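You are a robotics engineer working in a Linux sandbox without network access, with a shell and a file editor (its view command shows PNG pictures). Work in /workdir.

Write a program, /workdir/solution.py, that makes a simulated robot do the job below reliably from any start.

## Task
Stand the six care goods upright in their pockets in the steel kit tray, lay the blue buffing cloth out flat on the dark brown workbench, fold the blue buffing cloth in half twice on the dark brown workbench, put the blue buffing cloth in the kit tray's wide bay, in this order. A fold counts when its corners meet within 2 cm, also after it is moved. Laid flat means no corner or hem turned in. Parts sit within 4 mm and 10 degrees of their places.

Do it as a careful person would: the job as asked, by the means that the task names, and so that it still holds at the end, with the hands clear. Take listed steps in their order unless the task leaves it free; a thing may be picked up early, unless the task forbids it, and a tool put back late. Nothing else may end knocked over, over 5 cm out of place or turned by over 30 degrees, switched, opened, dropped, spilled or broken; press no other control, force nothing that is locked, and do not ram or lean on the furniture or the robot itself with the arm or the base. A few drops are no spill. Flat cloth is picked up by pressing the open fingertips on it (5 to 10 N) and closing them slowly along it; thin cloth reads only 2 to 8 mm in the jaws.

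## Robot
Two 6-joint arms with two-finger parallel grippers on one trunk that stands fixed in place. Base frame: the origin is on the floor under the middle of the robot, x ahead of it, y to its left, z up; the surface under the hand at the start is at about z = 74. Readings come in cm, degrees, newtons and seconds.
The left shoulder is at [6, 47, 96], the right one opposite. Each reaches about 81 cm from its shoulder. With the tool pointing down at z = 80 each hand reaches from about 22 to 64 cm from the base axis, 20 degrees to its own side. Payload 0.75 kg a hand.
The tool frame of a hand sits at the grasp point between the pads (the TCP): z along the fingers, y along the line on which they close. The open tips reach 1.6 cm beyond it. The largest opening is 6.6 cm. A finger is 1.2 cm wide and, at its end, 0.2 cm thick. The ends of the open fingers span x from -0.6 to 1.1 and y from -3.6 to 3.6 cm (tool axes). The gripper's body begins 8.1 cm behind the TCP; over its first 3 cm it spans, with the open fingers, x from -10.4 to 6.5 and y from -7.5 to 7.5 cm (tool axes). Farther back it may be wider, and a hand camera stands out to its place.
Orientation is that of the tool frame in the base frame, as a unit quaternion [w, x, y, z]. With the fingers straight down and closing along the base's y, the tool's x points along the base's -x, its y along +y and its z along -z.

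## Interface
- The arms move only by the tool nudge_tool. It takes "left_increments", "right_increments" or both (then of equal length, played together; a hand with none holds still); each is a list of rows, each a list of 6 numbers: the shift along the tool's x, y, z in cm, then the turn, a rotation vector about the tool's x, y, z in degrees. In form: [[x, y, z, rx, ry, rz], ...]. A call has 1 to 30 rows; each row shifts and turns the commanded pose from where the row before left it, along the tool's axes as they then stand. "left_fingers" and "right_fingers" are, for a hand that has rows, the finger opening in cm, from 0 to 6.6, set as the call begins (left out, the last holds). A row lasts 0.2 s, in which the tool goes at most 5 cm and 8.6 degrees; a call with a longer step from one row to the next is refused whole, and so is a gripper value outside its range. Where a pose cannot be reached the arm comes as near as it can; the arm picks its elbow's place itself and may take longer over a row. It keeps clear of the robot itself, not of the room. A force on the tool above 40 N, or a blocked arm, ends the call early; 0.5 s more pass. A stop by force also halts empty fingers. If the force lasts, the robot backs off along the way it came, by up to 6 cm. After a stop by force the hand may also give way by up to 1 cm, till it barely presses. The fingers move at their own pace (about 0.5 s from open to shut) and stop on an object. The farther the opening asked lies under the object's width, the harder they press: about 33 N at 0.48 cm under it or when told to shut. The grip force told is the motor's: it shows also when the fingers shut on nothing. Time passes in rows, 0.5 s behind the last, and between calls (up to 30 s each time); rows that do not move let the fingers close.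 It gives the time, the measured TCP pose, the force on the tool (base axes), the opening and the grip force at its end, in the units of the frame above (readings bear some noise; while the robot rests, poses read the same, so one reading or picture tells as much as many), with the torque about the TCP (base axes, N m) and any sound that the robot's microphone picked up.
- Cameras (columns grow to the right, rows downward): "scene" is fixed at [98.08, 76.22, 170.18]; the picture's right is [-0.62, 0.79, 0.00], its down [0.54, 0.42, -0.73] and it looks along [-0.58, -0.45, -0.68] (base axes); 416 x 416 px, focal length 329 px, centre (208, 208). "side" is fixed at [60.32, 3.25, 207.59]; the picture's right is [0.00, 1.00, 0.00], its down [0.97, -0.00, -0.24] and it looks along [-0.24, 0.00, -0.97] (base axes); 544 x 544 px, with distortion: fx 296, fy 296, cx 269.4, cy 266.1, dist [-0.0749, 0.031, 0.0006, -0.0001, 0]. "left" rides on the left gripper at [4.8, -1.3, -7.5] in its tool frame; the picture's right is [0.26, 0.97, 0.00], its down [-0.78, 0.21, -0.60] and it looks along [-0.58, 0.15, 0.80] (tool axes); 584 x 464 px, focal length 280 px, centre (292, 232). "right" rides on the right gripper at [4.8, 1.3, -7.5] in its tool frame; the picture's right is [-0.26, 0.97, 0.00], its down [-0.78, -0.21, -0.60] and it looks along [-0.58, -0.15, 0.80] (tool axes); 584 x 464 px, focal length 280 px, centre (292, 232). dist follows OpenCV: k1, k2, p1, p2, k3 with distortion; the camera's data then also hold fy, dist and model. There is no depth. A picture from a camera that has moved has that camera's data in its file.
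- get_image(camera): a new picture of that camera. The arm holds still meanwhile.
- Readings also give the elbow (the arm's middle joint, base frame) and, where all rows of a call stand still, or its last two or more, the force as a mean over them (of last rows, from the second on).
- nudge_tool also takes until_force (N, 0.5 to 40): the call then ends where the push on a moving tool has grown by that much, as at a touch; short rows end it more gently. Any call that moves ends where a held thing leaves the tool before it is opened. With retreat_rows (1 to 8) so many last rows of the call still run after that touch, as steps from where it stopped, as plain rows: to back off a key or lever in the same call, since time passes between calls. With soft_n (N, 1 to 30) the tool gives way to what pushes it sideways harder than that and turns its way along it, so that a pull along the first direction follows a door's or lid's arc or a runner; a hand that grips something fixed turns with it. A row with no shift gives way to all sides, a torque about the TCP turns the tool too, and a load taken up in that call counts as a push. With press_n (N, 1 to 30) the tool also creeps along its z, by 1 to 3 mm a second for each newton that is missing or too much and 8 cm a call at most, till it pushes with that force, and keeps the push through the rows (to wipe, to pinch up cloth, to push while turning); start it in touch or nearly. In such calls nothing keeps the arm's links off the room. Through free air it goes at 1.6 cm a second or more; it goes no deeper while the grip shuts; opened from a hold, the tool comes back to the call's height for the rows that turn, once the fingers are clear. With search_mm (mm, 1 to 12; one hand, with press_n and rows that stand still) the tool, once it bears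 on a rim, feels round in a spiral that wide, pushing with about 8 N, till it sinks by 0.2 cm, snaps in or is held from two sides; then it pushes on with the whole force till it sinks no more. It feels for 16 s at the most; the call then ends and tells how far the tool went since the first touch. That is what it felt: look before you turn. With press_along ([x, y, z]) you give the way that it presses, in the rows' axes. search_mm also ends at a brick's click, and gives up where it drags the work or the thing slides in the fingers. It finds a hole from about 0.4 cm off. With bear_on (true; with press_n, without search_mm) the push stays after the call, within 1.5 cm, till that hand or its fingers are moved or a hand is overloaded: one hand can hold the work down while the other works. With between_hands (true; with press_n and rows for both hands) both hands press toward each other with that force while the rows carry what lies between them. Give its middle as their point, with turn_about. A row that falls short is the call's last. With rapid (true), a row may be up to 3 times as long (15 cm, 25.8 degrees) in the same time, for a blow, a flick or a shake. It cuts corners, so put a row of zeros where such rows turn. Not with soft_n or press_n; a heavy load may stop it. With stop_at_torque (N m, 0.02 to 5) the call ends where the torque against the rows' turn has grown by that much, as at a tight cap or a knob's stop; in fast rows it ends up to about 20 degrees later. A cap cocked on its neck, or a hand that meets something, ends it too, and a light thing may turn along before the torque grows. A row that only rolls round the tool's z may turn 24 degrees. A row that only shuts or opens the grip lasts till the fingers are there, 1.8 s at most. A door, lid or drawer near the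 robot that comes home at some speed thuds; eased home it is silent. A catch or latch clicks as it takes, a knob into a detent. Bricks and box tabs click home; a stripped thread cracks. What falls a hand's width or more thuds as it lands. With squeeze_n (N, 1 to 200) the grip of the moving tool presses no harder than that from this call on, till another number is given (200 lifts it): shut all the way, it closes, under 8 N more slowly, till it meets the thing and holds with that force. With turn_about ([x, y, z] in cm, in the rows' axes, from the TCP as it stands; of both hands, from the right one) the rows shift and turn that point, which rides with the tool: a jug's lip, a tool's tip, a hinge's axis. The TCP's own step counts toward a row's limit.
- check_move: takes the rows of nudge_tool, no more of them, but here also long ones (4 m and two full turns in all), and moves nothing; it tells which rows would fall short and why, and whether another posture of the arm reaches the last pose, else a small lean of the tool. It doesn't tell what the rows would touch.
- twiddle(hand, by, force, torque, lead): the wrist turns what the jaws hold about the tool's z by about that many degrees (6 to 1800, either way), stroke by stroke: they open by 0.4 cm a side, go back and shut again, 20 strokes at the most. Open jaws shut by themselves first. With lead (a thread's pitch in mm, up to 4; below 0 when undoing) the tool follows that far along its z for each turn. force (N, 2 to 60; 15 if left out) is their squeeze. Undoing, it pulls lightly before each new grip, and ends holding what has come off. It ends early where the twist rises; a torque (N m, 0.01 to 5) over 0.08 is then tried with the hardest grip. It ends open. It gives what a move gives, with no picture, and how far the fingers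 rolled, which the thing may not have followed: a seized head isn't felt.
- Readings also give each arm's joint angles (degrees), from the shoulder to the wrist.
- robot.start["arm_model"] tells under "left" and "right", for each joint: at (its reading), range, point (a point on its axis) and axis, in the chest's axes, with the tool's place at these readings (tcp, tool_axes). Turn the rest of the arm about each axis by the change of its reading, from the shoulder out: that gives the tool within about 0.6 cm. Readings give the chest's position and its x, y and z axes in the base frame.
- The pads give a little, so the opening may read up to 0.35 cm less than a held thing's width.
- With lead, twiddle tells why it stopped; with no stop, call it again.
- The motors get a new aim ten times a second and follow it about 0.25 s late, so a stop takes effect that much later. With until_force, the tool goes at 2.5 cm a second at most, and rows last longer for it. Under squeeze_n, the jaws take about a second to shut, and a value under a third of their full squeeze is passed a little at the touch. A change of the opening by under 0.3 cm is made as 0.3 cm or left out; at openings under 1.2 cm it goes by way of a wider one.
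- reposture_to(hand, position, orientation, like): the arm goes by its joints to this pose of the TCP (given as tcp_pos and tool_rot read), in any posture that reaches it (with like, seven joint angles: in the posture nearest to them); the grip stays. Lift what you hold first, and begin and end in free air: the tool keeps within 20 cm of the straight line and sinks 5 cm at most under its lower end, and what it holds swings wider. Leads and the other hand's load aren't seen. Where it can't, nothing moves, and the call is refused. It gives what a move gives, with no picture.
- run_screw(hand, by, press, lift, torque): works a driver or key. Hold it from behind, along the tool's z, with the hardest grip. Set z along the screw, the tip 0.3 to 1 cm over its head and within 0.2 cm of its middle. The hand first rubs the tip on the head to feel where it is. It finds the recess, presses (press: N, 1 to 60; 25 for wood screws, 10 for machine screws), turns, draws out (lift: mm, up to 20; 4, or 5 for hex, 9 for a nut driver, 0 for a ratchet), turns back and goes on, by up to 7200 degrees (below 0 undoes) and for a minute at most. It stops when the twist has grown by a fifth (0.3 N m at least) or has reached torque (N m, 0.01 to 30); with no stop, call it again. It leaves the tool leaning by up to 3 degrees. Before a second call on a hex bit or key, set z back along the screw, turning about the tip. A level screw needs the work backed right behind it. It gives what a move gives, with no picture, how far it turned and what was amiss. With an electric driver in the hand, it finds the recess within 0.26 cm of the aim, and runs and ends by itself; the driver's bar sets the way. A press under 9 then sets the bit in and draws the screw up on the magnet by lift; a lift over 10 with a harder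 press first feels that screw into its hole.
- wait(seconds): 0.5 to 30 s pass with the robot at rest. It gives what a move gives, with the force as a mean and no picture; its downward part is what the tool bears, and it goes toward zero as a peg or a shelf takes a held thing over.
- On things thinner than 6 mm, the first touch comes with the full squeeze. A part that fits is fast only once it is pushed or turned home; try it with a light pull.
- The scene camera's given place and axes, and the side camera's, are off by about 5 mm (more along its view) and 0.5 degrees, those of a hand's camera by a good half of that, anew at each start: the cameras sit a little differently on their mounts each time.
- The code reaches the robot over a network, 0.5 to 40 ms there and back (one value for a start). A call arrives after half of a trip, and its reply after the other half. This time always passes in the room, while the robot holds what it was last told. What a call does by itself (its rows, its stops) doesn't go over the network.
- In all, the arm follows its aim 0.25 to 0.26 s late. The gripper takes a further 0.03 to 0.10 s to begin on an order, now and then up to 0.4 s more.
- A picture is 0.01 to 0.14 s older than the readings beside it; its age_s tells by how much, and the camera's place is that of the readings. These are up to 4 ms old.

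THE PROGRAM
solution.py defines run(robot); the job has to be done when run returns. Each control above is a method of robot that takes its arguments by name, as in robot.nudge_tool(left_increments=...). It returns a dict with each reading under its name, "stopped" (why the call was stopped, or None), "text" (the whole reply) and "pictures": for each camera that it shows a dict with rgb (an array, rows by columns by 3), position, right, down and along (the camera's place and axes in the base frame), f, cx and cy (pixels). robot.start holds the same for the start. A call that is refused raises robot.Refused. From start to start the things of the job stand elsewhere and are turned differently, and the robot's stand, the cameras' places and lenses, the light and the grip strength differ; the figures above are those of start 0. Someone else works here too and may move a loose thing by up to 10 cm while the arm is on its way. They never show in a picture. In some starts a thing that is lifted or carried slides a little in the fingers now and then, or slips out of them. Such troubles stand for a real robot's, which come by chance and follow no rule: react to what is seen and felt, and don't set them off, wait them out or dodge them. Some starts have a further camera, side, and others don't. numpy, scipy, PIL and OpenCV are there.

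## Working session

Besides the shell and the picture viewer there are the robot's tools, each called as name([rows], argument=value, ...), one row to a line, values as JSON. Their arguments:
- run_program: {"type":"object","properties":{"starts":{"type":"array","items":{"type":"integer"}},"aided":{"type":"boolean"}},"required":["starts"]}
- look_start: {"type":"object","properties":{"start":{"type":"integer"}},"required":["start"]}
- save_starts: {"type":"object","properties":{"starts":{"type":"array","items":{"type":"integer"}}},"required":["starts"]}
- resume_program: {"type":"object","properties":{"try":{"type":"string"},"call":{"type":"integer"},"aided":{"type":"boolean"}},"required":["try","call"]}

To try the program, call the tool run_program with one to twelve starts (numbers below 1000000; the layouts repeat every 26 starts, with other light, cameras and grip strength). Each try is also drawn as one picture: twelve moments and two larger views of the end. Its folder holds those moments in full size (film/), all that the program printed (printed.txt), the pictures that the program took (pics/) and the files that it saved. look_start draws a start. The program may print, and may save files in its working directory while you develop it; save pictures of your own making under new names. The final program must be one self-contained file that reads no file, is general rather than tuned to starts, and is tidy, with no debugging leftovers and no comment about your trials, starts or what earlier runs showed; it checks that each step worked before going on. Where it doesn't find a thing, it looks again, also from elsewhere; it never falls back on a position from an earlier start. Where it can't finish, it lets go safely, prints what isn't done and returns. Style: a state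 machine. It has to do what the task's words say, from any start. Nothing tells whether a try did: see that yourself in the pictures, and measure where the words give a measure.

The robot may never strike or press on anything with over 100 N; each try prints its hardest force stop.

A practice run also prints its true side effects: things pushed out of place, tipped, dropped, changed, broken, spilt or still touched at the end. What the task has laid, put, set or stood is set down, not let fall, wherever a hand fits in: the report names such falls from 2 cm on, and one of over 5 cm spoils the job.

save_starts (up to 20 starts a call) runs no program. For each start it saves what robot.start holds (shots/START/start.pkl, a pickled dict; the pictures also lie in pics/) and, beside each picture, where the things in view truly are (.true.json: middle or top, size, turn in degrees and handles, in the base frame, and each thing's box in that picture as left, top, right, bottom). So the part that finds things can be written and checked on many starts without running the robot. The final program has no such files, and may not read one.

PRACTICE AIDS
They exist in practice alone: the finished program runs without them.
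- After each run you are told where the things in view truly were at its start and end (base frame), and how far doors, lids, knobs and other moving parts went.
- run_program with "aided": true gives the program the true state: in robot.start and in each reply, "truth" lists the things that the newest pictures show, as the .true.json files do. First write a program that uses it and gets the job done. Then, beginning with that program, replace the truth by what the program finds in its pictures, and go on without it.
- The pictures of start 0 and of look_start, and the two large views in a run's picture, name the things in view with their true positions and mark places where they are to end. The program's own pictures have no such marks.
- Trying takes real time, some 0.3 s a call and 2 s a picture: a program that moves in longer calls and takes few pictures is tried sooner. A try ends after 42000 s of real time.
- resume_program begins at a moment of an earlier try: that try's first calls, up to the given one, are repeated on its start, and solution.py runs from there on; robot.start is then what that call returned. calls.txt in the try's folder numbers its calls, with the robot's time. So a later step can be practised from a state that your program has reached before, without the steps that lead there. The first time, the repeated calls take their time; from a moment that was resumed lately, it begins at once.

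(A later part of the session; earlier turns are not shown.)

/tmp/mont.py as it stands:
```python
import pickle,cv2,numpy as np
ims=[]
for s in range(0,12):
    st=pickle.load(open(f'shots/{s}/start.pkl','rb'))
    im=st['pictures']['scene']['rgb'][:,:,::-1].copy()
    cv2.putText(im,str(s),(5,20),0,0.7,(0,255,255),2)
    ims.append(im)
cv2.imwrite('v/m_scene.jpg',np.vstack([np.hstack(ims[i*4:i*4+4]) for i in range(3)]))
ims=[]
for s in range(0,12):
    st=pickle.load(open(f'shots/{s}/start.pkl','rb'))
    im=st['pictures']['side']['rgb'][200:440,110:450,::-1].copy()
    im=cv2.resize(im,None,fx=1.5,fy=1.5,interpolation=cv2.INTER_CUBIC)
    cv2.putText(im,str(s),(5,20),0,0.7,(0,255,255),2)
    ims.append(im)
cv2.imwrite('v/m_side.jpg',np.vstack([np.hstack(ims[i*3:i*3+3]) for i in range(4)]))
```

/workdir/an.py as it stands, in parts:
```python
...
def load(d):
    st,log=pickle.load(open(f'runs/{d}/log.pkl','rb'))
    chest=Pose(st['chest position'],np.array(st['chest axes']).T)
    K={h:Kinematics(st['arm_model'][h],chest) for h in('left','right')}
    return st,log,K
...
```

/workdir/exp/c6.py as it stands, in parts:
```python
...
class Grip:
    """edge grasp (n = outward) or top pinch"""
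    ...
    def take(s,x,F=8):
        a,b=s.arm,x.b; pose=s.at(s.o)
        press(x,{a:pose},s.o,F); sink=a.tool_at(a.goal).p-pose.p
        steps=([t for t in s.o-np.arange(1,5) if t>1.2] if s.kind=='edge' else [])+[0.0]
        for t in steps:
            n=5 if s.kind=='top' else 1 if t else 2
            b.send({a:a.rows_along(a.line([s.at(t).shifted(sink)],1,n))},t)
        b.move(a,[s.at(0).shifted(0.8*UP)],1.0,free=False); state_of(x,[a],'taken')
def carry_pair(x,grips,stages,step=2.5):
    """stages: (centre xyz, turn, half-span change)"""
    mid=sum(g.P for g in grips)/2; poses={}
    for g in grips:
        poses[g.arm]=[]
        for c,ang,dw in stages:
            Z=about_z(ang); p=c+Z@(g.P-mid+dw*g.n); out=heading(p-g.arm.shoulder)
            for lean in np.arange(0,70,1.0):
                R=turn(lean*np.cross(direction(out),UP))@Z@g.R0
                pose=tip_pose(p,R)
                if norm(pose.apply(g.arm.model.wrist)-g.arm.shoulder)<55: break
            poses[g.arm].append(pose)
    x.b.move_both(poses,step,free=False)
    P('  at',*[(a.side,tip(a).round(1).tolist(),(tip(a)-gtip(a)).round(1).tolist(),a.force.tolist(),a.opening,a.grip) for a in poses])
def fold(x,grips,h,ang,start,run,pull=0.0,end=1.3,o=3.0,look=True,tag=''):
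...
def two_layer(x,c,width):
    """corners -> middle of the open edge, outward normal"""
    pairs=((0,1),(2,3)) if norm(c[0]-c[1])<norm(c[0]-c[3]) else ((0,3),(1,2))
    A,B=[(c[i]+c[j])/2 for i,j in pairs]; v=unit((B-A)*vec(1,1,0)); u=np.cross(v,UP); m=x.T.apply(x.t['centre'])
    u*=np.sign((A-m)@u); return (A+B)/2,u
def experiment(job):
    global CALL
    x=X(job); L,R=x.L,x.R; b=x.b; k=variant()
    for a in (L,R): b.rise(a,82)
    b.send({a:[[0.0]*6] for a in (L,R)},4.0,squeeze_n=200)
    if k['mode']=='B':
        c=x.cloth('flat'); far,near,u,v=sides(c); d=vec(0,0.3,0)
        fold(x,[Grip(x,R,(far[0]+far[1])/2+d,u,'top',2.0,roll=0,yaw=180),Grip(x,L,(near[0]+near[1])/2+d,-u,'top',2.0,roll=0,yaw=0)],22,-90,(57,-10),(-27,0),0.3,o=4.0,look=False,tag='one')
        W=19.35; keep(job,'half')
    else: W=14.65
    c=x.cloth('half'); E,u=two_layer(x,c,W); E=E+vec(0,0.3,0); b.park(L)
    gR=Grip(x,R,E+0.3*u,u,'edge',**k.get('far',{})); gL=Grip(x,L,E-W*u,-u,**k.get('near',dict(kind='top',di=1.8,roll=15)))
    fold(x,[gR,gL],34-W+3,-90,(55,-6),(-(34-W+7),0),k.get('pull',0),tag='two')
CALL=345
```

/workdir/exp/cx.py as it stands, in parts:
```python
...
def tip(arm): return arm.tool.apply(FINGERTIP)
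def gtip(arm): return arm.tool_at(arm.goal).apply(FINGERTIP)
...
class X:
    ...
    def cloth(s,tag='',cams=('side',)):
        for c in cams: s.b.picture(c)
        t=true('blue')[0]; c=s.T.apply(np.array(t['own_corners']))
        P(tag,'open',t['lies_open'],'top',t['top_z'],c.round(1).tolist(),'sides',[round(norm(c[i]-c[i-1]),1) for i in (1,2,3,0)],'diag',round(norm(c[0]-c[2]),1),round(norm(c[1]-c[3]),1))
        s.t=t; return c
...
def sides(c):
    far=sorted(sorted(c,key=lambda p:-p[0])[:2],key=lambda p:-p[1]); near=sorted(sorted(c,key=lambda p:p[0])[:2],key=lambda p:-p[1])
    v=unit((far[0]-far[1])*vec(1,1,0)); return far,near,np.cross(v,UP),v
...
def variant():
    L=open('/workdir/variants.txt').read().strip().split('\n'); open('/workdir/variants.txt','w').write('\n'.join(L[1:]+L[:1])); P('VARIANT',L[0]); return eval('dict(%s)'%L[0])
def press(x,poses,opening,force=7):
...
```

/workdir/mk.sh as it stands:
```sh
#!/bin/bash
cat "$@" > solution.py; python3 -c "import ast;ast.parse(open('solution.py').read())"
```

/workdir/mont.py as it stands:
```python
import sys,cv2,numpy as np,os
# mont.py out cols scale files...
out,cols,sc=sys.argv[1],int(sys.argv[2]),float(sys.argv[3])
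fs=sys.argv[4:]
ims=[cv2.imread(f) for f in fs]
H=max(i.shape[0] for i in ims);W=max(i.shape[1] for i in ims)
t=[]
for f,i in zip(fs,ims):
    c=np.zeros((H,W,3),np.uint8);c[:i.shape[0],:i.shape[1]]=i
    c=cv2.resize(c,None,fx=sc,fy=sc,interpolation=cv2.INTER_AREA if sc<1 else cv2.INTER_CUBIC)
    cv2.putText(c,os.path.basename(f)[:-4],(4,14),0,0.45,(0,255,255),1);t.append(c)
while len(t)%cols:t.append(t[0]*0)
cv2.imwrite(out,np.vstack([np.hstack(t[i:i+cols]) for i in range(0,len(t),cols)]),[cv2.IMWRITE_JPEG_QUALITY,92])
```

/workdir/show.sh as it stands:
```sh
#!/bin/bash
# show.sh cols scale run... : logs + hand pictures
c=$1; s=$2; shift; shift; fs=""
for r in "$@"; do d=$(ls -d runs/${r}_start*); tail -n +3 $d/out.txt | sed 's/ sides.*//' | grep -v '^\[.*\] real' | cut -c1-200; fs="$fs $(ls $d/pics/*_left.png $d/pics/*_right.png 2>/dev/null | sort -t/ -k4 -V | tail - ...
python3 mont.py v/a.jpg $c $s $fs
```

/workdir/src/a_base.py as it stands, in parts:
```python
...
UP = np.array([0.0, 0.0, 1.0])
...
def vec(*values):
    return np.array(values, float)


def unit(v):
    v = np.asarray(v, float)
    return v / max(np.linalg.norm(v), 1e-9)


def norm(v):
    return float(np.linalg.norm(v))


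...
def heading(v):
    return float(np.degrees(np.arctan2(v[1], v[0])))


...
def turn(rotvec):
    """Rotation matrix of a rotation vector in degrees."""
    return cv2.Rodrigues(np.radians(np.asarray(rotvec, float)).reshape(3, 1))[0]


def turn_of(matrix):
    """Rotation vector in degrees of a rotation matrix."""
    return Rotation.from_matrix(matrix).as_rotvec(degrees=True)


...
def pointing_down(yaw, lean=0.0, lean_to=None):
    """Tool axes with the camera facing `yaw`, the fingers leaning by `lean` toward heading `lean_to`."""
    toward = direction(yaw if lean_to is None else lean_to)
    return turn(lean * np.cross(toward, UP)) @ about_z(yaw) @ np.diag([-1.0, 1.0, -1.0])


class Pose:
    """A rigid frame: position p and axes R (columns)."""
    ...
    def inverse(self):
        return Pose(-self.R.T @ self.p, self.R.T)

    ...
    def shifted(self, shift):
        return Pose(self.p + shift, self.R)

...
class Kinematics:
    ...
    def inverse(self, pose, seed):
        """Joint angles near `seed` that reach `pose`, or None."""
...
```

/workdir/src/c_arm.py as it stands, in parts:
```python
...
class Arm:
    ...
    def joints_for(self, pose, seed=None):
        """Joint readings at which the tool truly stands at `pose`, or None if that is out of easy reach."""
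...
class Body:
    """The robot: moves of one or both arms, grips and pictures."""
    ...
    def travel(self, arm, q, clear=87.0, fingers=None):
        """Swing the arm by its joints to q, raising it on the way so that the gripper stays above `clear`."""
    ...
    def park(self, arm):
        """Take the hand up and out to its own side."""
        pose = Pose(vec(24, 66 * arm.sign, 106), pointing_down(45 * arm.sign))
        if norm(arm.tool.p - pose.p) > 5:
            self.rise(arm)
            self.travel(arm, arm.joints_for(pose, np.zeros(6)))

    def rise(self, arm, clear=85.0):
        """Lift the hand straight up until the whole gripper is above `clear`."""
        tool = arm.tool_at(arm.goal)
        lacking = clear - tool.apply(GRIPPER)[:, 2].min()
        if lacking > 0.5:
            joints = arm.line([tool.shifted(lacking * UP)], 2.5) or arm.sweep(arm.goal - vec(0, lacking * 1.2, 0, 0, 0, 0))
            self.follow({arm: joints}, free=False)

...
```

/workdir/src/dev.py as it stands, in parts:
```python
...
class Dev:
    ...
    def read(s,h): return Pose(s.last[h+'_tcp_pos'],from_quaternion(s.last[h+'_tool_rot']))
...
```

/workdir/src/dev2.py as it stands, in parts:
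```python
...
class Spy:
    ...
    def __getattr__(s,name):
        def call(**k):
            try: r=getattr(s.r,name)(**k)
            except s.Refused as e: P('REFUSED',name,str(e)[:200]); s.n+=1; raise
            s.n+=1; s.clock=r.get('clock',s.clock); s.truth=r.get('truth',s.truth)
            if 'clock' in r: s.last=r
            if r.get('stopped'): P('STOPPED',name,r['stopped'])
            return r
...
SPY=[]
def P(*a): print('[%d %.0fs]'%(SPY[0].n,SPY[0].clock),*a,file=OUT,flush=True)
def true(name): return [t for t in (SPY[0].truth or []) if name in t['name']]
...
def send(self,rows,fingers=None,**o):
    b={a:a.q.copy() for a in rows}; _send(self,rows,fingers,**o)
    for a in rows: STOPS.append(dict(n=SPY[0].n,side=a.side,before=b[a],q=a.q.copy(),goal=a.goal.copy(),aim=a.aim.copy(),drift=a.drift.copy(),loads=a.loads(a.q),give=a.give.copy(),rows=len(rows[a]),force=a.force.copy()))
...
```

View /workdir/runs/030_start1/film.png

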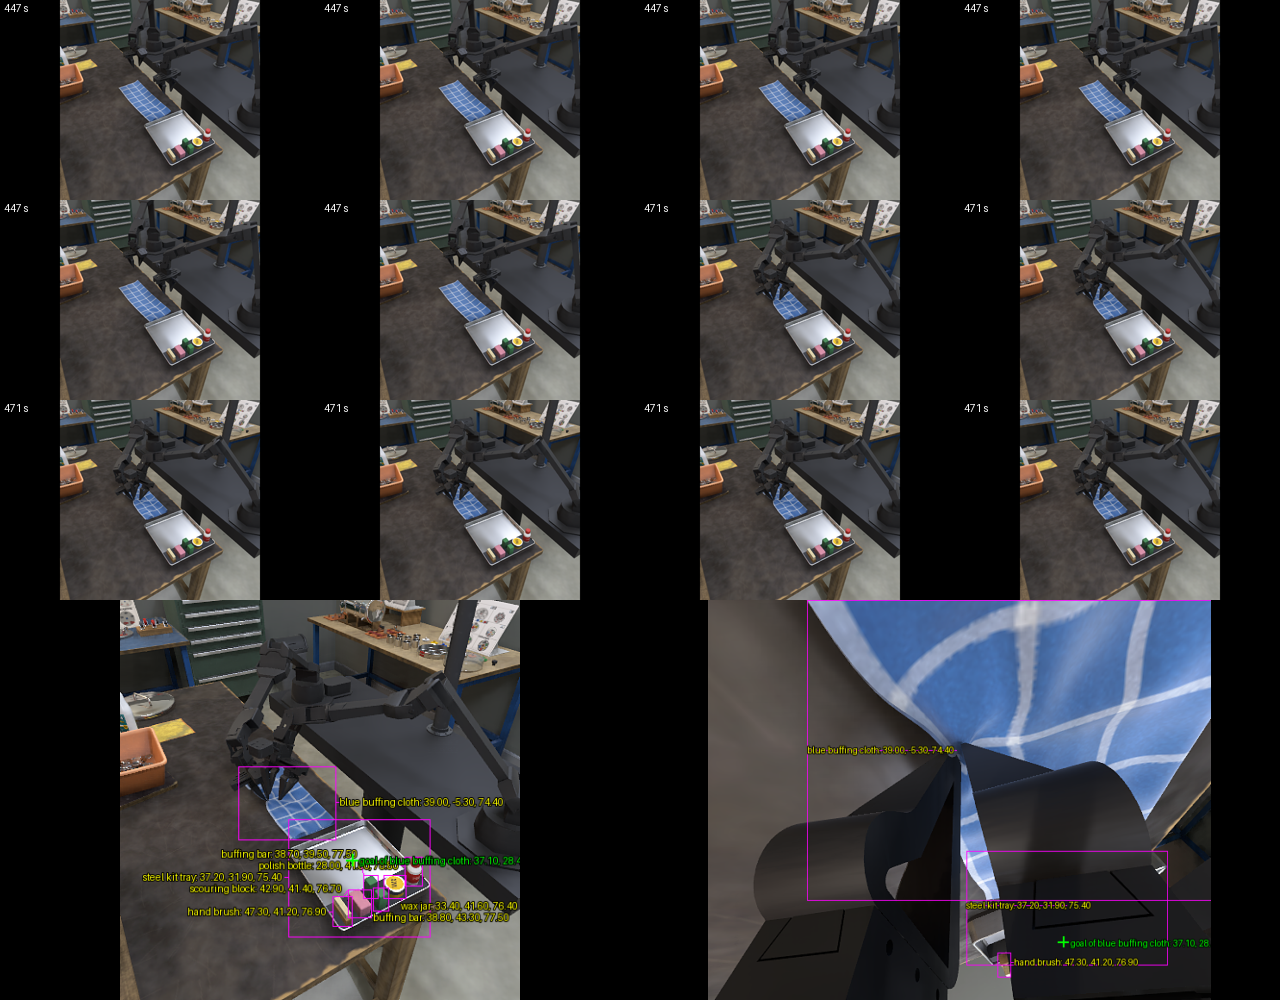

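```bash
cd /workdir && python3 - <<'EOF'
s=open('exp/c6.py').read()
a=s.index('def experiment')
s=s[:a]+'''def experiment(job):
    x=X(job); L,R=x.L,x.R; b=x.b; k=variant()
    for a in (L,R): b.rise(a,82)
    b.send({a:[[0.0]*6] for a in (L,R)},4.0,squeeze_n=200)
    if k.get('first',1):
        c=x.cloth('flat'); far,near,u,v=sides(c); d=vec(0,0.3,0); b.park(L)
        fold(x,[Grip(x,R,(far[0]+far[1])/2+d,u,'top',2.0,roll=0,yaw=0),Grip(x,L,(near[0]+near[1])/2+d,-u,'top',2.0,roll=0,yaw=180)],21,-heading(u),(41,6),(0,-25),0.3,o=4.0,tag='one')
    W=19.35
    c=x.cloth('half'); E,u=two_layer(x,c,W); E=E+vec(0,0.3,0); b.park(L)
    gR=Grip(x,R,E-W*u,-u,**k['spine']); gL=Grip(x,L,E+0.3*u,u,'edge',**k['open'])
    fold(x,[gR,gL],17,90-heading(u),(54,-8),(-21,0),k.get('pull',0),tag='two')
CALL=317
'''
s=s.replace("""        press(x,{a:pose},s.o,F)""","""        b.travel(a,a.joints_for(pose.shifted(7*UP+6*unit((a.shoulder-pose.p)*vec(1,1,0))),np.zeros(6)),79,s.o)
        press(x,{a:pose},s.o,F)""")
open('exp/c6.py','w').write(s)
EOF
./mk.sh src/[a-h]_*.py src/dev2.py exp/cx.py exp/c6.py
cat > variants.txt <<'EOF'
open=dict(di=3,do=1,roll=20),spine=dict(kind='top',di=1.8,roll=20,yaw=90)
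EOF
python3 - <<'EOF'
import json,glob
for n in range(26):
    f=glob.glob('/workdir/shots/%d/**/*scene*.true.json'%n,recursive=True)
    if not f: print(n,'none'); continue
    T=json.load(open(f[0])); T=T if isinstance(T,list) else T['things']
    g=lambda s:[t for t in T if s in t['name']][0]
    b=g('workbench'); t=g('steel kit tray'); c=g('blue')
    print(n,'table',(b.get('top') or b.get('centre'))[:2],'tray',t['centre'][:2],t['yaw'],'heap',c['centre'][:2])
EOF
```

```text
0 table [60.0, -30.5] tray [37.7, 28.3] -89.0 heap [49.4, -6.0]
1 table [60.0, -30.5] tray [37.1, 32.0] -91.0 heap [47.2, -7.3]
2 table [60.0, -30.5] tray [40.0, 24.1] -180.0 heap [42.4, -8.3]
3 table [60.0, -10.5] tray [41.6, 50.3] 177.0 heap [41.3, 8.2]
4 table [55.0, -35.5] tray [36.5, 26.9] 171.0 heap [38.3, -13.0]
5 table [65.0, -10.5] tray [43.8, 53.0] -93.0 heap [46.8, 13.0]
6 table [55.0, -35.5] tray [32.5, 26.0] -88.0 heap [33.1, -14.3]
7 table [55.0, -35.5] tray [35.0, 27.9] -92.0 heap [41.9, -12.7]
8 table [60.0, -10.5] tray [37.6, 47.5] -89.0 heap [37.8, 14.9]
9 table [60.0, -20.5] tray [37.7, 30.6] -90.0 heap [44.3, -0.5]
10 table [55.0, -35.5] tray [33.7, 24.3] -86.0 heap [36.9, -16.9]
11 table [55.0, -35.5] tray [35.2, 26.6] 89.0 heap [33.3, -7.9]
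12 table [60.0, -10.5] tray [42.7, 53.8] 178.0 heap [40.2, 12.0]
13 table [55.0, -35.5] tray [32.7, 28.5] -92.0 heap [37.3, -17.2]
14 table [55.0, -35.5] tray [35.7, 24.8] 74.0 heap [39.0, -15.8]
15 table [60.0, -10.5] tray [37.5, 45.7] -100.0 heap [42.7, 9.1]
16 table [55.0, -35.5] tray [34.8, 27.7] -94.0 heap [32.7, -15.0]
17 table [55.0, -35.5] tray [36.3, 13.6] 91.0 heap [41.8, -18.1]
18 table [60.0, -10.5] tray [40.3, 40.8] -86.0 heap [38.7, 10.0]
19 table [60.0, -10.5] tray [40.2, 51.8] -93.0 heap [42.1, 9.2]
20 table [60.0, -30.5] tray [38.0, 33.4] -90.0 heap [40.9, -12.1]
21 table [60.0, -10.5] tray [37.5, 46.2] -92.0 heap [40.8, 15.5]
22 table [55.0, -35.5] tray [32.8, 28.1] -94.0 heap [36.6, -18.8]
23 table [60.0, -10.5] tray [39.5, 43.4] -89.0 heap [38.1, 10.7]
24 table [50.0, -40.5] tray [32.7, 21.2] 94.0 heap [40.1, -21.0]
25 table [55.0, -35.5] tray [34.7, 22.7] 7.0 heap [38.0, -12.9]
```

resume_program(try="018_start1", call=317, aided=true)

```text
start 1: the program ran to its end; ended at 522 s after 77 calls; force stops 0; side effects: none; picture: runs/031_start1/film.png
truly, at the start (base frame, cm): steel kit tray middle [37.1, 32.0, 75.4], turned -91.0 degrees; polish bottle middle [59.5, 35.2, 78.4], turned -171.0 degrees; wax jar middle [62.9, 8.6, 76.0], turned -174.0 degrees; buffing bar middle [72.6, 32.4, 77.1], turned -46.0 degrees; buffing bar middle [60.2, 19.6, 77.1], turned 83.0 degrees; scouring block middle [75.7, 38.5, 76.3], turned 22.0 degrees; hand brush middle [60.2, 27.6, 76.5], turned -128.0 degrees; blue buffing cloth middle [47.2, -7.3, 76.7], its own corners [[48.4, -13.6, 74.2], [57.3, -13.3, 74.1], [50.3, -12.5, 79.3], [38.9, 1.7, 74.1]], 17% lying open; dark brown workbench top [60.0, -30.5, 74.0], turned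 -90.0 degrees; kit tray's wide bay top [37.0, 28.5, 74.4], turned -91.0 degrees
truly, at the end (base frame, cm): steel kit tray middle [37.2, 31.9, 75.4], turned -92.0 degrees; polish bottle middle [28.0, 41.8, 78.8], turned -169.0 degrees; wax jar middle [33.4, 41.6, 76.4], turned -125.0 degrees; buffing bar middle [38.8, 43.3, 77.5], turned -92.0 degrees; buffing bar middle [38.7, 39.5, 77.5], turned 89.0 degrees; scouring block middle [42.9, 41.4, 76.7], turned 88.0 degrees; hand brush middle [47.3, 41.2, 76.9], turned -92.0 degrees; blue buffing cloth middle [42.8, -14.1, 75.7], its own corners [[52.5, -14.5, 75.3], [41.4, -9.6, 74.1], [43.7, -8.2, 74.2], [50.9, -13.7, 75.2]], 24% lying open; dark brown workbench top [60.0, -30.5, 74.0], turned -90.0 degrees; kit tray's wide bay top [37.1, 28.4, 74.4], turned -92.0 degrees; washer middle [70.8, -34.7, 76.0], turned -90.0 degrees; sleeve nut middle [72.8, -32.5, 76.3], turned 36.0 degrees
```

```bash
cd /workdir && ./show.sh 4 0.6 031
```

```text
[320 418s] VARIANT open=dict(di=3,do=1,roll=20),spine=dict(kind='top',di=1.8,roll=20,yaw=90)
[322 420s] flat open 0.98 top 75.0 [[57.0, -22.6, 74.1], [27.8, -24.5, 74.1], [25.7, 14.2, 74.1], [54.3, 16.5, 74.1]]
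[324 425s]   grip right top [53.69 -2.86 74.  ] yaw 4 lean 32 [ 51.02  66.11  44.91 -34.72  50.89  62.92]
[324 425s]   grip left top [28.78 -4.68 74.  ] yaw -176 lean -0 [  66.62   58.09   54.45   -1.9    66.52 -110.52]
[328 432s]   pressed ('right', [54.3, -2.4, 74.6], [-4.1, -5.3, 7.6])
[330 439s]   taken ('right', [53.7, -2.9, 74.5], [3.2, 4.3, -0.7], 0.27, 4.9)
[336 452s]   pressed ('left', [28.8, -5.2, 74.2], [-0.8, 2.6, 4.3])
[338 454s]   taken ('left', [28.7, -4.9, 74.9], [1.6, -3.7, -0.8], 0.22, 33.1)
[339 457s]   at ('right', [54.0, -2.8, 94.4], [0.0, 0.1, -0.6], [-0.2, -0.7, -1.5], 0.25, 4.9) ('left', [28.5, -4.7, 94.8], [0.0, 0.0, -0.2], [0.7, -0.3, -1.5], 0.22, 33.1)
[341 457s] up open 0.1 top 96.3 [[56.1, -3.9, 76.9], [27.2, -7.0, 76.9], [27.2, -4.3, 77.1], [55.9, -3.9, 76.8]]
[342 459s]   at ('right', [53.7, 6.1, 94.9], [-0.1, 0.1, -0.1], [0.2, -0.2, 0.6], 0.25, 4.4) ('left', [28.2, 5.9, 94.8], [-0.1, -0.0, -0.2], [1.7, -2.6, 0.9], 0.22, 33.1)
[345 461s] hang open 0.08 top 96.3 [[56.2, 5.8, 77.5], [27.1, 7.1, 76.5], [27.3, 7.7, 76.9], [56.0, 5.9, 77.5]]
[346 465s]   at ('right', [53.6, -17.5, 76.5], [0.2, 1.4, 1.2], [0.2, 0.6, -0.3], 0.25, 4.3) ('left', [28.3, -16.3, 77.5], [-0.2, 2.7, 2.2], [0.1, -0.2, 1.3], 0.22, 33.3)
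[347 465s] down open 0.44 top 79.1 [[55.4, -0.6, 74.3], [25.8, -2.2, 74.4], [25.9, -1.3, 74.7], [54.0, 0.0, 74.6]]
[351 466s] open open 0.5 top 76.3 [[55.4, -0.5, 74.1], [25.8, -2.2, 74.4], [25.9, -1.2, 74.6], [54.9, 0.3, 74.1]]
[353 468s] folded open 0.5 top 76.3 [[55.4, -0.5, 74.1], [25.8, -2.2, 74.4], [25.9, -1.2, 74.6], [54.9, 0.3, 74.1]]
[353 468s] RESULT one [ 0.9  1.  29.  29.2 29.5 29.7]
[356 468s] half open 0.5 top 76.3 [[55.4, -0.5, 74.1], [25.8, -2.2, 74.4], [25.9, -1.2, 74.6], [54.9, 0.3, 74.1]]
[358 478s]   grip right top [ 41.49 -18.09  74.  ] yaw 93 lean 0 [ 32.84  37.44  99.83  24.14  38.43 -82.17]
[358 478s]   grip left edge [40.68 -3.26 74.  ] yaw 3 lean 0 [49.77 52.46 66.95 15.29 44.89 41.44]
[363 486s]   pressed ('right', [41.8, -16.9, 74.5], [-1.8, -2.6, 6.0])
[365 493s]   taken ('right', [41.6, -16.9, 75.3], [2.7, 1.6, -1.0], 0.22, 5.2)
[373 505s]   pressed ('left', [39.8, 1.6, 77.4], [0.4, -0.9, -0.5])
[377 508s]   taken ('left', [40.3, -0.1, 78.1], [0.4, 0.7, -0.7], 0.0, 24.4)
[378 511s]   at ('right', [41.0, -17.3, 91.2], [-0.5, 0.8, 0.2], [-0.1, 0.0, -1.7], 0.22, 5.0) ('left', [41.7, -3.0, 95.8], [1.0, 0.3, 4.8], [0.5, -0.4, 0.2], 0.0, 24.3)
[380 511s] up open 0.18 top 92.2 [[51.2, -14.8, 74.4], [32.3, -14.9, 74.1], [32.4, -14.1, 74.1], [48.5, -14.1, 74.3]]
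[381 513s]   at ('right', [53.4, -14.5, 91.6], [-0.6, 0.9, 0.6], [-3.5, -1.8, -1.4], 0.22, 5.2) ('left', [54.5, 0.5, 92.4], [0.5, 1.1, 1.4], [5.2, -3.5, -0.2], 0.0, 24.2)
[384 514s] hang open 0.16 top 92.4 [[52.8, -14.8, 74.1], [42.2, -11.7, 74.1], [44.4, -9.5, 74.1], [52.6, -14.6, 74.2]]
[385 518s]   at ('right', [32.7, -14.3, 75.5], [-0.3, 1.1, 0.2], [0.8, 0.8, 0.7], 0.22, 5.2) ('left', [32.6, 2.4, 79.6], [-0.4, 2.9, 4.3], [2.4, -2.6, -0.7], 0.0, 24.4)
[386 518s] down open 0.23 top 79.3 [[51.8, -14.8, 75.9], [41.0, -10.0, 74.1], [43.2, -8.5, 74.2], [50.4, -13.9, 75.4]]
[390 520s] open open 0.24 top 79.3 [[52.1, -14.8, 75.3], [41.0, -9.9, 74.1], [43.3, -8.5, 74.2], [50.5, -14.0, 75.2]]
[392 522s] folded open 0.24 top 79.3 [[52.1, -14.8, 75.3], [41.0, -9.9, 74.1], [43.3, -8.5, 74.2], [50.5, -14.0, 75.2]]
[392 522s] RESULT two [ 1.8  2.7  9.1 10.4 10.9 12.2]
```

View /workdir/v/a.jpg

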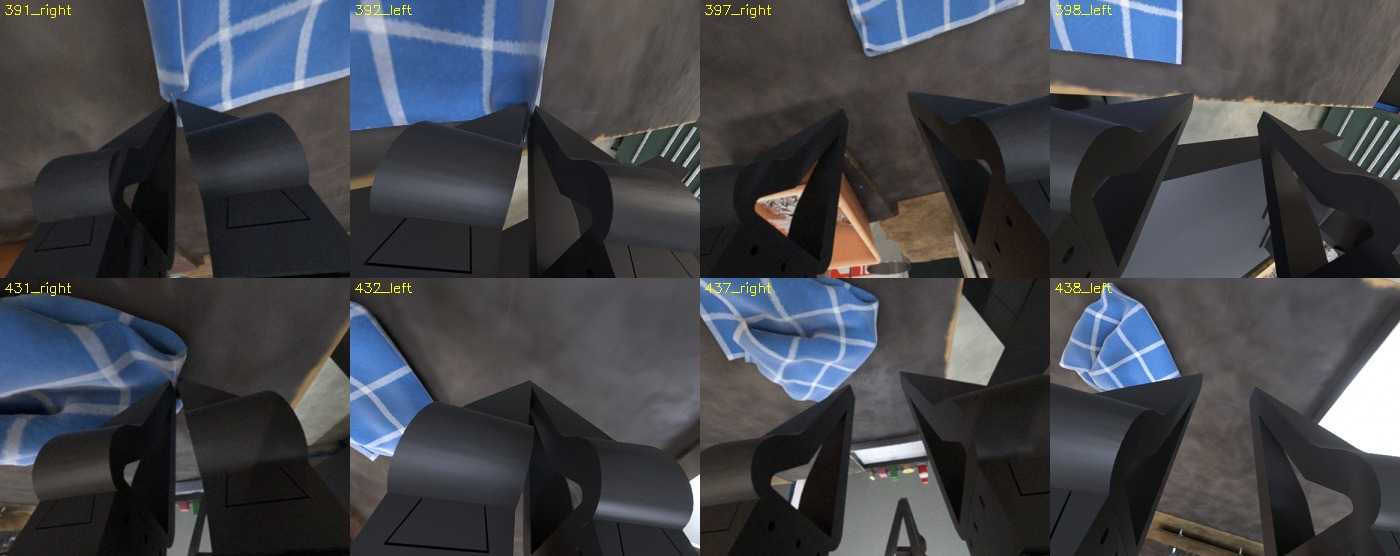

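```bash
cd /workdir && cat > exp/k1.py <<'EOF'
def main(robot):
    body=Body(robot); L,R=body.arms
    def rows(arm,poses):
        out=[]; cur=arm.read
        for p in poses:
            s=cur.inverse()@p; out.append([float(v) for v in (*s.p,*turn_of(s.R))]); cur=p
        return out
    def probe(tag,pl,pr):
        r=robot.check_move(left_increments=rows(L,pl),right_increments=rows(R,pr))
        P(tag,{k:v for k,v in r.items() if k not in('pictures',)})
    RL=turn(20*np.cross(vec(0,-1,0),UP))@pointing_down(0); RR=turn(20*np.cross(vec(0,1,0),UP))@pointing_down(90)
    probe('side',[Pose((41,y,90),RL) for y in np.arange(14,-10,-1.0)],[Pose((41,-18,90),RR)]*24)
    probe('fold1',[Pose((28.3,y,78),pointing_down(180,0)) for y in np.arange(0,-24,-1.0)],[Pose((53,y,78),pointing_down(0,10)) for y in np.arange(0,-24,-1.0)])
EOF
./mk.sh src/[a-h]_*.py src/dev2.py exp/k1.py
```

```text
(no output)
```

run_program(starts=[1], aided=true)

```text
start 1: the program ran to its end; ended at 0 s after 2 calls; force stops 0; side effects: none; picture: runs/032_start1/film.png
truly, at the start (base frame, cm): steel kit tray middle [37.1, 32.0, 75.4], turned -91.0 degrees; polish bottle middle [59.5, 35.2, 78.4], turned -171.0 degrees; wax jar middle [62.9, 8.6, 76.0], turned -174.0 degrees; buffing bar middle [72.6, 32.4, 77.1], turned -46.0 degrees; buffing bar middle [60.2, 19.6, 77.1], turned 83.0 degrees; scouring block middle [75.7, 38.5, 76.3], turned 22.0 degrees; hand brush middle [60.2, 27.6, 76.5], turned -128.0 degrees; blue buffing cloth middle [47.2, -7.3, 76.7], its own corners [[48.4, -13.6, 74.2], [57.3, -13.3, 74.1], [50.3, -12.5, 79.3], [38.9, 1.7, 74.1]], 17% lying open; dark brown workbench top [60.0, -30.5, 74.0], turned -90.0 degrees; kit tray's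 wide bay top [37.0, 28.5, 74.4], turned -91.0 degrees
truly, at the end (base frame, cm): steel kit tray middle [37.1, 32.0, 75.4], turned -91.0 degrees; polish bottle middle [59.5, 35.2, 78.4], turned -171.0 degrees; wax jar middle [62.9, 8.6, 76.0], turned -174.0 degrees; buffing bar middle [72.6, 32.4, 77.1], turned -46.0 degrees; buffing bar middle [60.2, 19.6, 77.1], turned 83.0 degrees; scouring block middle [75.7, 38.5, 76.3], turned 22.0 degrees; hand brush middle [60.2, 27.6, 76.5], turned -128.0 degrees; blue buffing cloth middle [47.2, -7.3, 76.7], its own corners [[48.4, -13.6, 74.2], [57.3, -13.3, 74.1], [50.3, -12.5, 79.3], [38.9, 1.7, 74.1]], 17% lying open; dark brown workbench top [60.0, -30.5, 74.0], turned -90.0 degrees; kit tray's wide bay top [37.0, 28.5, 74.4], turned -91.0 degrees
```

```bash
cd /workdir && cut -c1-2500 runs/032_start1/out.txt
```

```text
[1 0s] side {'stopped': None, 'text': 'left hand would fall short: row 23, 24 (row 23: the arm is stretched; short by 0.6 cm and 0.0 degrees; no clear posture reaches the last pose from here; it does with the tool turned by [-30.0, 0.0, -1.0] degrees about the base axes)', 'left hand would fall short': 'row 23, 24 (row 23: the arm is stretched; short by 0.6 cm and 0.0 degrees; no clear posture reaches the last pose from here; it does with the tool turned by [-30.0, 0.0, -1.0] degrees about the base axes)', 'truth': [{'name': 'steel kit tray', 'centre': [37.1, 32.0, 75.4], 'size': [26.8, 24.6, 2.8], 'yaw': -91.0, 'tilt': 0, 'foot_top_z': [74.0, 76.8]}, {'name': 'polish bottle', 'centre': [59.5, 35.2, 78.4], 'size': [3.2, 3.2, 8.8], 'yaw': -171.0, 'tilt': 0, 'foot_top_z': [74.0, 82.8]}, {'name': 'wax jar', 'centre': [62.9, 8.6, 76.0], 'size': [4.9, 4.9, 4.0], 'yaw': -174.0, 'tilt': 0, 'foot_top_z':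 [74.0, 78.0]}, {'name': 'buffing bar', 'centre': [72.6, 32.4, 77.1], 'size': [2.2, 2.2, 6.2], 'yaw': -46.0, 'tilt': 0, 'foot_top_z': [74.0, 80.2]}, {'name': 'buffing bar', 'centre': [60.2, 19.6, 77.1], 'size': [2.2, 2.2, 6.2], 'yaw': 83.0, 'tilt': 0, 'foot_top_z': [74.0, 80.2]}, {'name': 'scouring block', 'centre': [75.7, 38.5, 76.3], 'size': [5.0, 2.8, 4.6], 'yaw': 22.0, 'tilt': 0, 'foot_top_z': [74.0, 78.6]}, {'name': 'hand brush', 'centre': [60.2, 27.6, 76.5], 'size': [5.6, 1.6, 5.0], 'yaw': -128.0, 'tilt': 0, 'foot_top_z': [74.0, 79.0]}, {'name': 'blue buffing cloth', 'centre': [47.2, -7.3, 76.7], 'corners': [[57.3, -13.3, 74.1], [54.4, -4.0, 74.5], [38.9, 2.8, 74.4], [39.2, -10.8, 74.1]], 'top_z': 81.9, 'own_corners': [[48.4, -13.6, 74.2], [57.3, -13.3, 74.1], [50.3, -12.5, 79.3], [38.9, 1.7, 74.1]], 'lies_open': 0.17}, {'name': 'dark brown workbench', 'top': [60.0, -30.5, 74.0], 'size': [158.0, 72.0], 'yaw': -90.0}, {'name': "kit tray's wide bay", 'top': [37.0, 28.5, 74.4], 'size': [19.0, 23.8], 'yaw': -91.0}]}
[2 0s] fold1 {'stopped': None, 'text': 'left hand would fall short: row 11, 12, 13, 14, 15, 16, 17, 18, 19, 20, 21, 22, 23, 24 (row 11: joint 2 at its end (1 is at the shoulder); short by 1.2 cm and 0.0 degrees; no clear posture reaches the last pose from here)\nright hand would fall short: row 1, 2, 3, 4, 5, 6 (row 1: joint 2 at its end (1 is at the shoulder); short by 6.9 cm and 2.0 degrees; another posture of the arm reaches the last pose)', 'left hand would fall short': 'row 11, 12, 13, 14, 15, 16, 17, 18, 19, 20, 21, 22, 23, 24 (row 11: joint 2 at its end (1 is at the shoulder); short by 1.2 cm and 0.0 degrees; no clear posture reaches the last pose from here)', 'right hand would fall short': 'row 1, 2, 3, 4, 5, 6 (row 1: joint 2 at its end (1 is at the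 shoulder); short by 6.9 cm and 2.0 degrees; another posture of the arm reaches the last pose)', 'truth': [{'name': 'steel kit tray', 'centre': [37.1, 32.0, 75.4], 'size': [26.8, 24.6, 2.8], 'yaw': -91.0, 'tilt': 0, 'foot_top_z': [74.0, 76.8]}, {'name': 'polish bottle', 'centre': [59.5, 35.2, 78.4], 'size': [3.2, 3.2, 8.8], 'yaw': -171.0, 'tilt': 0, 'foot_top_z': [74.0, 82.8]}, {'name': 'wax jar', 'centre': [62.9, 8.6, 76.0], 'size': [4.9, 4.9, 4.0], 'yaw': -174.0, 'tilt': 0, 'foot_top_z': [74.0, 78.0]}, {'name': 'buffing bar', 'centre': [72.6, 32.4, 77.1], 'size': [2.2, 2.2, 6.2], 'yaw': -46.0, 'tilt': 0, 'foot_top_z': [74.0, 80.2]}, {'name': 'buffing bar', 'centre': [60.2, 19.6, 77.1], 'size': [2.2, 2.2, 6.2], 'yaw': 83.0, 'tilt': 0, 'foot_top_z': [74.0, 80.2]}, {'name': 'scouring block', 'centre': [75.7, 38.5, 76.3], 'size': [5.0, 2.8, 4.6], 'yaw': 22.0, 'tilt': 0, 'foot_top_z': [74.0, 78.6]}, {'name': 'hand brush', 'centre': [60.2, 27.6, 76.5], 'size': [5.6, 1.6, 5.0], 'yaw': -128.0, 'tilt': 0, 'foot_top_z': [74.0, 79.0]}, {'name': 'blue buffing cloth', 'centre': [47.2, -7.3, 76.7], 'corners': [[57.3, -13.3, 74.1], [54.4, -4.0, 74.5], [38.9, 2.8, 74.4], [39.2, -10.8, 74.1]], 'top_z': 81.9, 'own_corners': [[48.4, -13.6, 74.2], [57.3, -13.3, 74.1], [50.3, -12.5, 79.3], [38.9, 1.7, 74.1]], 'lies_open': 0.17}, {'name': 'dark brown workbench', 'top': [60.0, -30.5, 74.0], 'size': [158.0, 72.0], 'yaw': -90.0}, {'name': "kit tray's wide bay", 'top': [37.0, 28.5, 74.4], 'size': [19.0, 23.8], 'yaw': -91.0}]}
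[2 0s] real 0.8839964866638184
```

```bash
cd /workdir && python3 - <<'EOF'
import pickle,numpy as np
np.set_printoptions(linewidth=200,suppress=True,precision=1)
d=pickle.load(open('runs/031_start1/log.pkl','rb'))
for s in d['stops']:
    if s['n'] in (342,346,350,351,352,363,364,365) or 366<=s['n']<=378: print(s['n'],s['side'][0],s['rows'],'goal',s['goal'],'q-goal',s['q']-s['goal'],s['force'])
EOF
sed -n '385,425p' runs/031_start1/calls.txt | tr '\n' ';'
```

```text
342 r 6 goal [49.  45.4 56.3 -3.9 23.8 48.5] q-goal [ 0.2 -0.   0.  -0.6  0.2  0.8] [ 0.2 -0.2  0.6]
342 l 6 goal [  62.2   22.3   77.6   -1.8   79.1 -119. ] q-goal [ 0.   0.4 -0.2  0.1  0.2  0. ] [ 1.7 -2.6  0.9]
346 r 18 goal [32.  55.9 56.3 -5.2 67.2 32.6] q-goal [ 1.1 -1.5  0.6  0.1 -1.8  0.8] [ 0.2  0.6 -0.3]
346 l 18 goal [  71.6   60.    60.8   -4.1   14.3 -107.4] q-goal [-0.5 -5.1  1.2  1.  13.1 -1.5] [ 0.1 -0.2  1.3]
350 r 1 goal [32.  55.9 56.3 -5.2 67.2 32.6] q-goal [ 1.1 -1.4  0.7 -0.1 -1.9  0.8] [0.5 0.4 0.7]
350 l 1 goal [  71.6   60.    60.8   -4.1   14.3 -107.4] q-goal [-0.6 -5.2  1.7  0.8 12.2 -1.5] [0.2 0.  0.3]
352 r 10 goal [30.6 58.9 27.  -5.1 93.5 31.1] q-goal [ 1.  -3.4  5.3  0.1 -3.3  0.9] [-4.7 -2.1 -0.5]
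352 l 10 goal [  74.7   45.8   64.1   -7.9   25.4 -102. ] q-goal [ -0.6   3.2 -13.4   3.2  20.4  -3.9] [ 0.5 -0.4 -1.4]
363 r 3 goal [ 32.8  37.8  99.8  24.4  38.1 -82.5] q-goal [ 1.1 -0.8  0.1  1.1 -1.8  0.1] [-1.8 -2.6  6. ]
364 r 5 goal [ 32.8  37.8  99.8  24.4  38.1 -82.5] q-goal [ 1.2 -0.6 -0.4  1.2 -1.5 -0.4] [-1.1 -1.7  5.2]
365 r 2 goal [ 32.9  36.4  99.9  23.5  39.3 -81.4] q-goal [ 1.2 -0.3 -0.3  1.  -1.5 -0. ] [ 2.7  1.6 -1. ]
366 l 25 goal [49.3 34.5 86.7 16.  43.3 40.1] q-goal [ 0.7 -1.8 -9.8 -8.8 19.   8.8] [-0.5  0.2  0.9]
367 l 2 goal [49.8 46.5 66.1 13.7 51.4 43.9] q-goal [ 0.1 -0.  -9.7 -6.7 18.4  5.6] [-3.1  2.6  0.1]
368 l 3 goal [49.8 51.4 67.  15.  45.9 41.8] q-goal [ 0.2 -3.6 -3.4 -7.6 15.1  6.6] [ 0.6 -0.3  1.9]
369 l 1 goal [49.8 51.4 67.  15.  45.9 41.8] q-goal [-0.4 -3.   2.7 -5.9 11.   4.7] [-1.5 -0.6  1. ]
370 l 1 goal [49.8 51.4 67.  15.  45.9 41.8] q-goal [-0.5 -0.8  2.1 -3.7  7.4  2.4] [-1.3  3.1  1.4]
371 l 1 goal [49.8 51.4 67.  15.  45.9 41.8] q-goal [ 0.1 -0.   0.3 -2.3  4.1  1.4] [-2.5  2.3  1.7]
372 l 1 goal [49.8 51.4 67.  15.  45.9 41.8] q-goal [ 0.1  0.3 -0.5 -0.9  1.8  0.9] [-2.3  2.5  0.5]
373 l 4 goal [49.8 53.2 66.9 15.5 44.2 41.2] q-goal [ 0.1 -3.  -3.2 -7.4 14.8  5.9] [ 0.4 -0.9 -0.5]
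374 l 1 goal [50.1 54.3 65.1 15.2 44.9 41.9] q-goal [-0.3 -4.  -1.6 -7.9 14.1  6.5] [-1.5  2.  -0.2]
375 l 1 goal [50.4 55.3 63.3 14.8 45.5 42.5] q-goal [-0.3 -3.9 -2.  -7.8 14.4  6.2] [-2.8  3.3 -0.1]
376 l 2 goal [51.1 57.6 59.4 14.2 47.  43.9] q-goal [-0.5 -4.2 -1.3 -7.  13.9  5.1] [-2.5  3.3  1.1]
377 l 2 goal [51.1 56.  59.6 13.9 48.3 44.4] q-goal [-0.2 -2.5 -3.7 -7.2 15.3  5.4] [ 0.4  0.7 -0.7]
378 r 10 goal [ 33.   19.6  92.2  14.9  61.7 -68.1] q-goal [ 1.3 -0.9  0.9 -0.2 -1.6  0.9] [-0.1  0.  -1.7]
378 l 10 goal [50.9 39.  61.  12.7 57.6 47. ] q-goal [  0.6  10.6 -31.1  -6.4  27.7   6.4] [ 0.5 -0.4  0.2]
385 518.4 s nudge_tool;386 518.4 s get_image;387 518.5 s get_image;388 518.5 s get_image;389 519.5 s nudge_tool;390 519.5 s get_image;391 522.0 s nudge_tool;392 522.1 s get_image;393 522.1 s get_image;394 522.1 s get_image;
```

```bash
cd /workdir && python3 - <<'EOF'
s=open('src/dev2.py').read()
s=s.replace("""            if r.get('stopped'): P(""","""            extra={k:v for k,v in r.items() if k not in ('text','pictures','truth','stopped','clock','chest position','chest axes') and not k.startswith(('left_','right_'))}
            if extra and name!='get_image': P('EXTRA',name,str(extra)[:400])
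            if r.get('stopped'): P(""")
open('src/dev2.py','w').write(s)
s=open('exp/c6.py').read()
s=s.replace("""    P('  at',*[(a.side""","""    if max(norm(tip(a)-gtip(a)) for a in poses)>1.5: P(SPY[0].last['text'][:300])
    P('  at',*[(a.side""").replace("    W=19.35\n","    W=19.35\n    if k.get('stop'): return\n")
open('exp/c6.py','w').write(s)
EOF
./mk.sh src/[a-h]_*.py src/dev2.py exp/cx.py exp/c6.py; echo "stop=1" > variants.txt
```

```text
(no output)
```

resume_program(try="018_start1", call=317, aided=true)

```text
start 1: the program ran to its end; ended at 472 s after 37 calls; force stops 0; side effects: none; picture: runs/033_start1/film.png
truly, at the start (base frame, cm): steel kit tray middle [37.1, 32.0, 75.4], turned -91.0 degrees; polish bottle middle [59.5, 35.2, 78.4], turned -171.0 degrees; wax jar middle [62.9, 8.6, 76.0], turned -174.0 degrees; buffing bar middle [72.6, 32.4, 77.1], turned -46.0 degrees; buffing bar middle [60.2, 19.6, 77.1], turned 83.0 degrees; scouring block middle [75.7, 38.5, 76.3], turned 22.0 degrees; hand brush middle [60.2, 27.6, 76.5], turned -128.0 degrees; blue buffing cloth middle [47.2, -7.3, 76.7], its own corners [[48.4, -13.6, 74.2], [57.3, -13.3, 74.1], [50.3, -12.5, 79.3], [38.9, 1.7, 74.1]], 17% lying open; dark brown workbench top [60.0, -30.5, 74.0], turned -90.0 degrees; kit tray's wide bay top [37.0, 28.5, 74.4], turned -91.0 degrees
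truly, at the end (base frame, cm): steel kit tray middle [37.2, 31.9, 75.4], turned -92.0 degrees; polish bottle middle [28.0, 41.8, 78.8], turned -169.0 degrees; wax jar middle [33.4, 41.6, 76.4], turned -125.0 degrees; buffing bar middle [38.8, 43.3, 77.5], turned -92.0 degrees; buffing bar middle [38.7, 39.5, 77.5], turned 89.0 degrees; scouring block middle [42.9, 41.4, 76.7], turned 88.0 degrees; hand brush middle [47.3, 41.2, 76.9], turned -92.0 degrees; blue buffing cloth middle [33.1, -4.7, 74.9], its own corners [[36.7, -13.4, 74.1], [23.1, -2.6, 74.1], [21.3, -6.6, 67.7], [38.2, 11.1, 74.1]], 41% lying open; dark brown workbench top [60.0, -30.5, 74.0], turned -90.0 degrees; kit tray's wide bay top [37.1, 28.4, 74.4], turned -92.0 degrees; sleeve nut middle [72.8, -32.5, 76.3], turned 36.0 degrees; washer middle [70.8, -34.7, 76.0], turned -90.0 degrees; sleeve nut middle [74.6, -31.7, 76.4], turned -83.0 degrees; sleeve nut middle [76.8, -30.6, 76.3], turned -16.0 degrees; washer middle [73.0, -36.3, 76.8], turned -90.0 degrees; wide washer middle [75.7, -33.0, 76.0], turned 131.0 degrees
```

```bash
cd /workdir && sed -n '14,40p' runs/033_start1/out.txt | cut -c1-420
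```

```text
[328 438s] EXTRA nudge_tool {"right joints allow a turn about the tool's z of": [110.0, -240.0]}
[329 439s] EXTRA nudge_tool {"right joints allow a turn about the tool's z of": [110.0, -230.0]}
[329 439s]   taken ('right', [53.9, -3.1, 74.5], [2.9, 4.9, -0.6], 0.01, 0.3)
[330 445s] EXTRA nudge_tool {"left joints allow a turn about the tool's z of": [70.0, -70.0]}
[331 446s] EXTRA nudge_tool {"left joints allow a turn about the tool's z of": [60.0, -110.0]}
[332 447s] EXTRA nudge_tool {"left joints allow a turn about the tool's z of": [60.0, -280.0]}
[333 448s] EXTRA nudge_tool {"left joints allow a turn about the tool's z of": [60.0, -280.0]}
[334 449s] EXTRA nudge_tool {"left joints allow a turn about the tool's z of": [60.0, -280.0]}
[335 451s] EXTRA nudge_tool {"left joints allow a turn about the tool's z of": [60.0, -280.0]}
[335 451s]   pressed ('left', [28.8, -5.0, 74.2], [-0.5, 1.3, 11.1])
[336 457s] EXTRA nudge_tool {"left joints allow a turn about the tool's z of": [60.0, -280.0]}
[337 458s] EXTRA nudge_tool {"left joints allow a turn about the tool's z of": [60.0, -280.0]}
[337 458s]   taken ('left', [28.5, -4.5, 74.4], [1.8, -3.5, -1.3], 0.27, 11.7)
[338 461s] EXTRA nudge_tool {"left joints allow a turn about the tool's z of": [60.0, -280.0], "right joints allow a turn about the tool's z of": [130.0, -210.0]}
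[338 461s]   at ('right', [53.9, -2.7, 94.6], [-0.1, 0.1, -0.4], [0.7, 0.6, -1.4], 0.01, 0.0) ('left', [28.4, -4.7, 94.8], [-0.1, 0.0, -0.2], [0.4, -0.5, -0.7], 0.27, 12.1)
[340 461s] up open 0.38 top 96.2 [[43.3, -17.5, 74.1], [25.9, -8.7, 77.5], [26.1, -9.2, 78.1], [38.3, 10.7, 74.1]] sides [19.8, 0.8, 23.7, 28.6] diag 19.5 23.3
[341 463s] EXTRA nudge_tool {"left joints allow a turn about the tool's z of": [50.0, -290.0], "right joints allow a turn about the tool's z of": [120.0, -220.0]}
[341 463s]   at ('right', [53.6, 6.2, 95.1], [-0.2, 0.1, 0.1], [0.3, 0.8, 1.1], 0.01, 0.0) ('left', [28.2, 5.9, 94.9], [-0.0, -0.0, -0.1], [1.5, -3.0, -0.7], 0.27, 11.9)
[344 464s] hang open 0.28 top 96.2 [[36.9, -12.7, 74.1], [25.2, 6.8, 76.9], [24.7, 5.2, 77.6], [38.3, 10.6, 74.1]] sides [22.9, 1.8, 15.0, 23.3] diag 21.9 13.9
[345 468s] EXTRA nudge_tool {'left hand out of reach, approached as far as the arm can': "row 17 (row 17: the arm would meet the robot's body; short by 1.6 cm and 5.0 degrees)", "left joints allow a turn about the tool's z of": [0.0, -280.0], "right joints allow a turn about the tool's z of": [140.0, -200.0]}
[345 468s] clock: 468.5
left_tcp_pos: [27.99, -15.7, 78.62]
left_tool_rot: [0.284, 0.951, -0.018, 0.118]
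left_wrist_force: [0.6, 0.8, 1.4]
left_moment: [0.05, 0.03, -0.02]
left_opening: 0.27
left_gripper_force: 12.6
```

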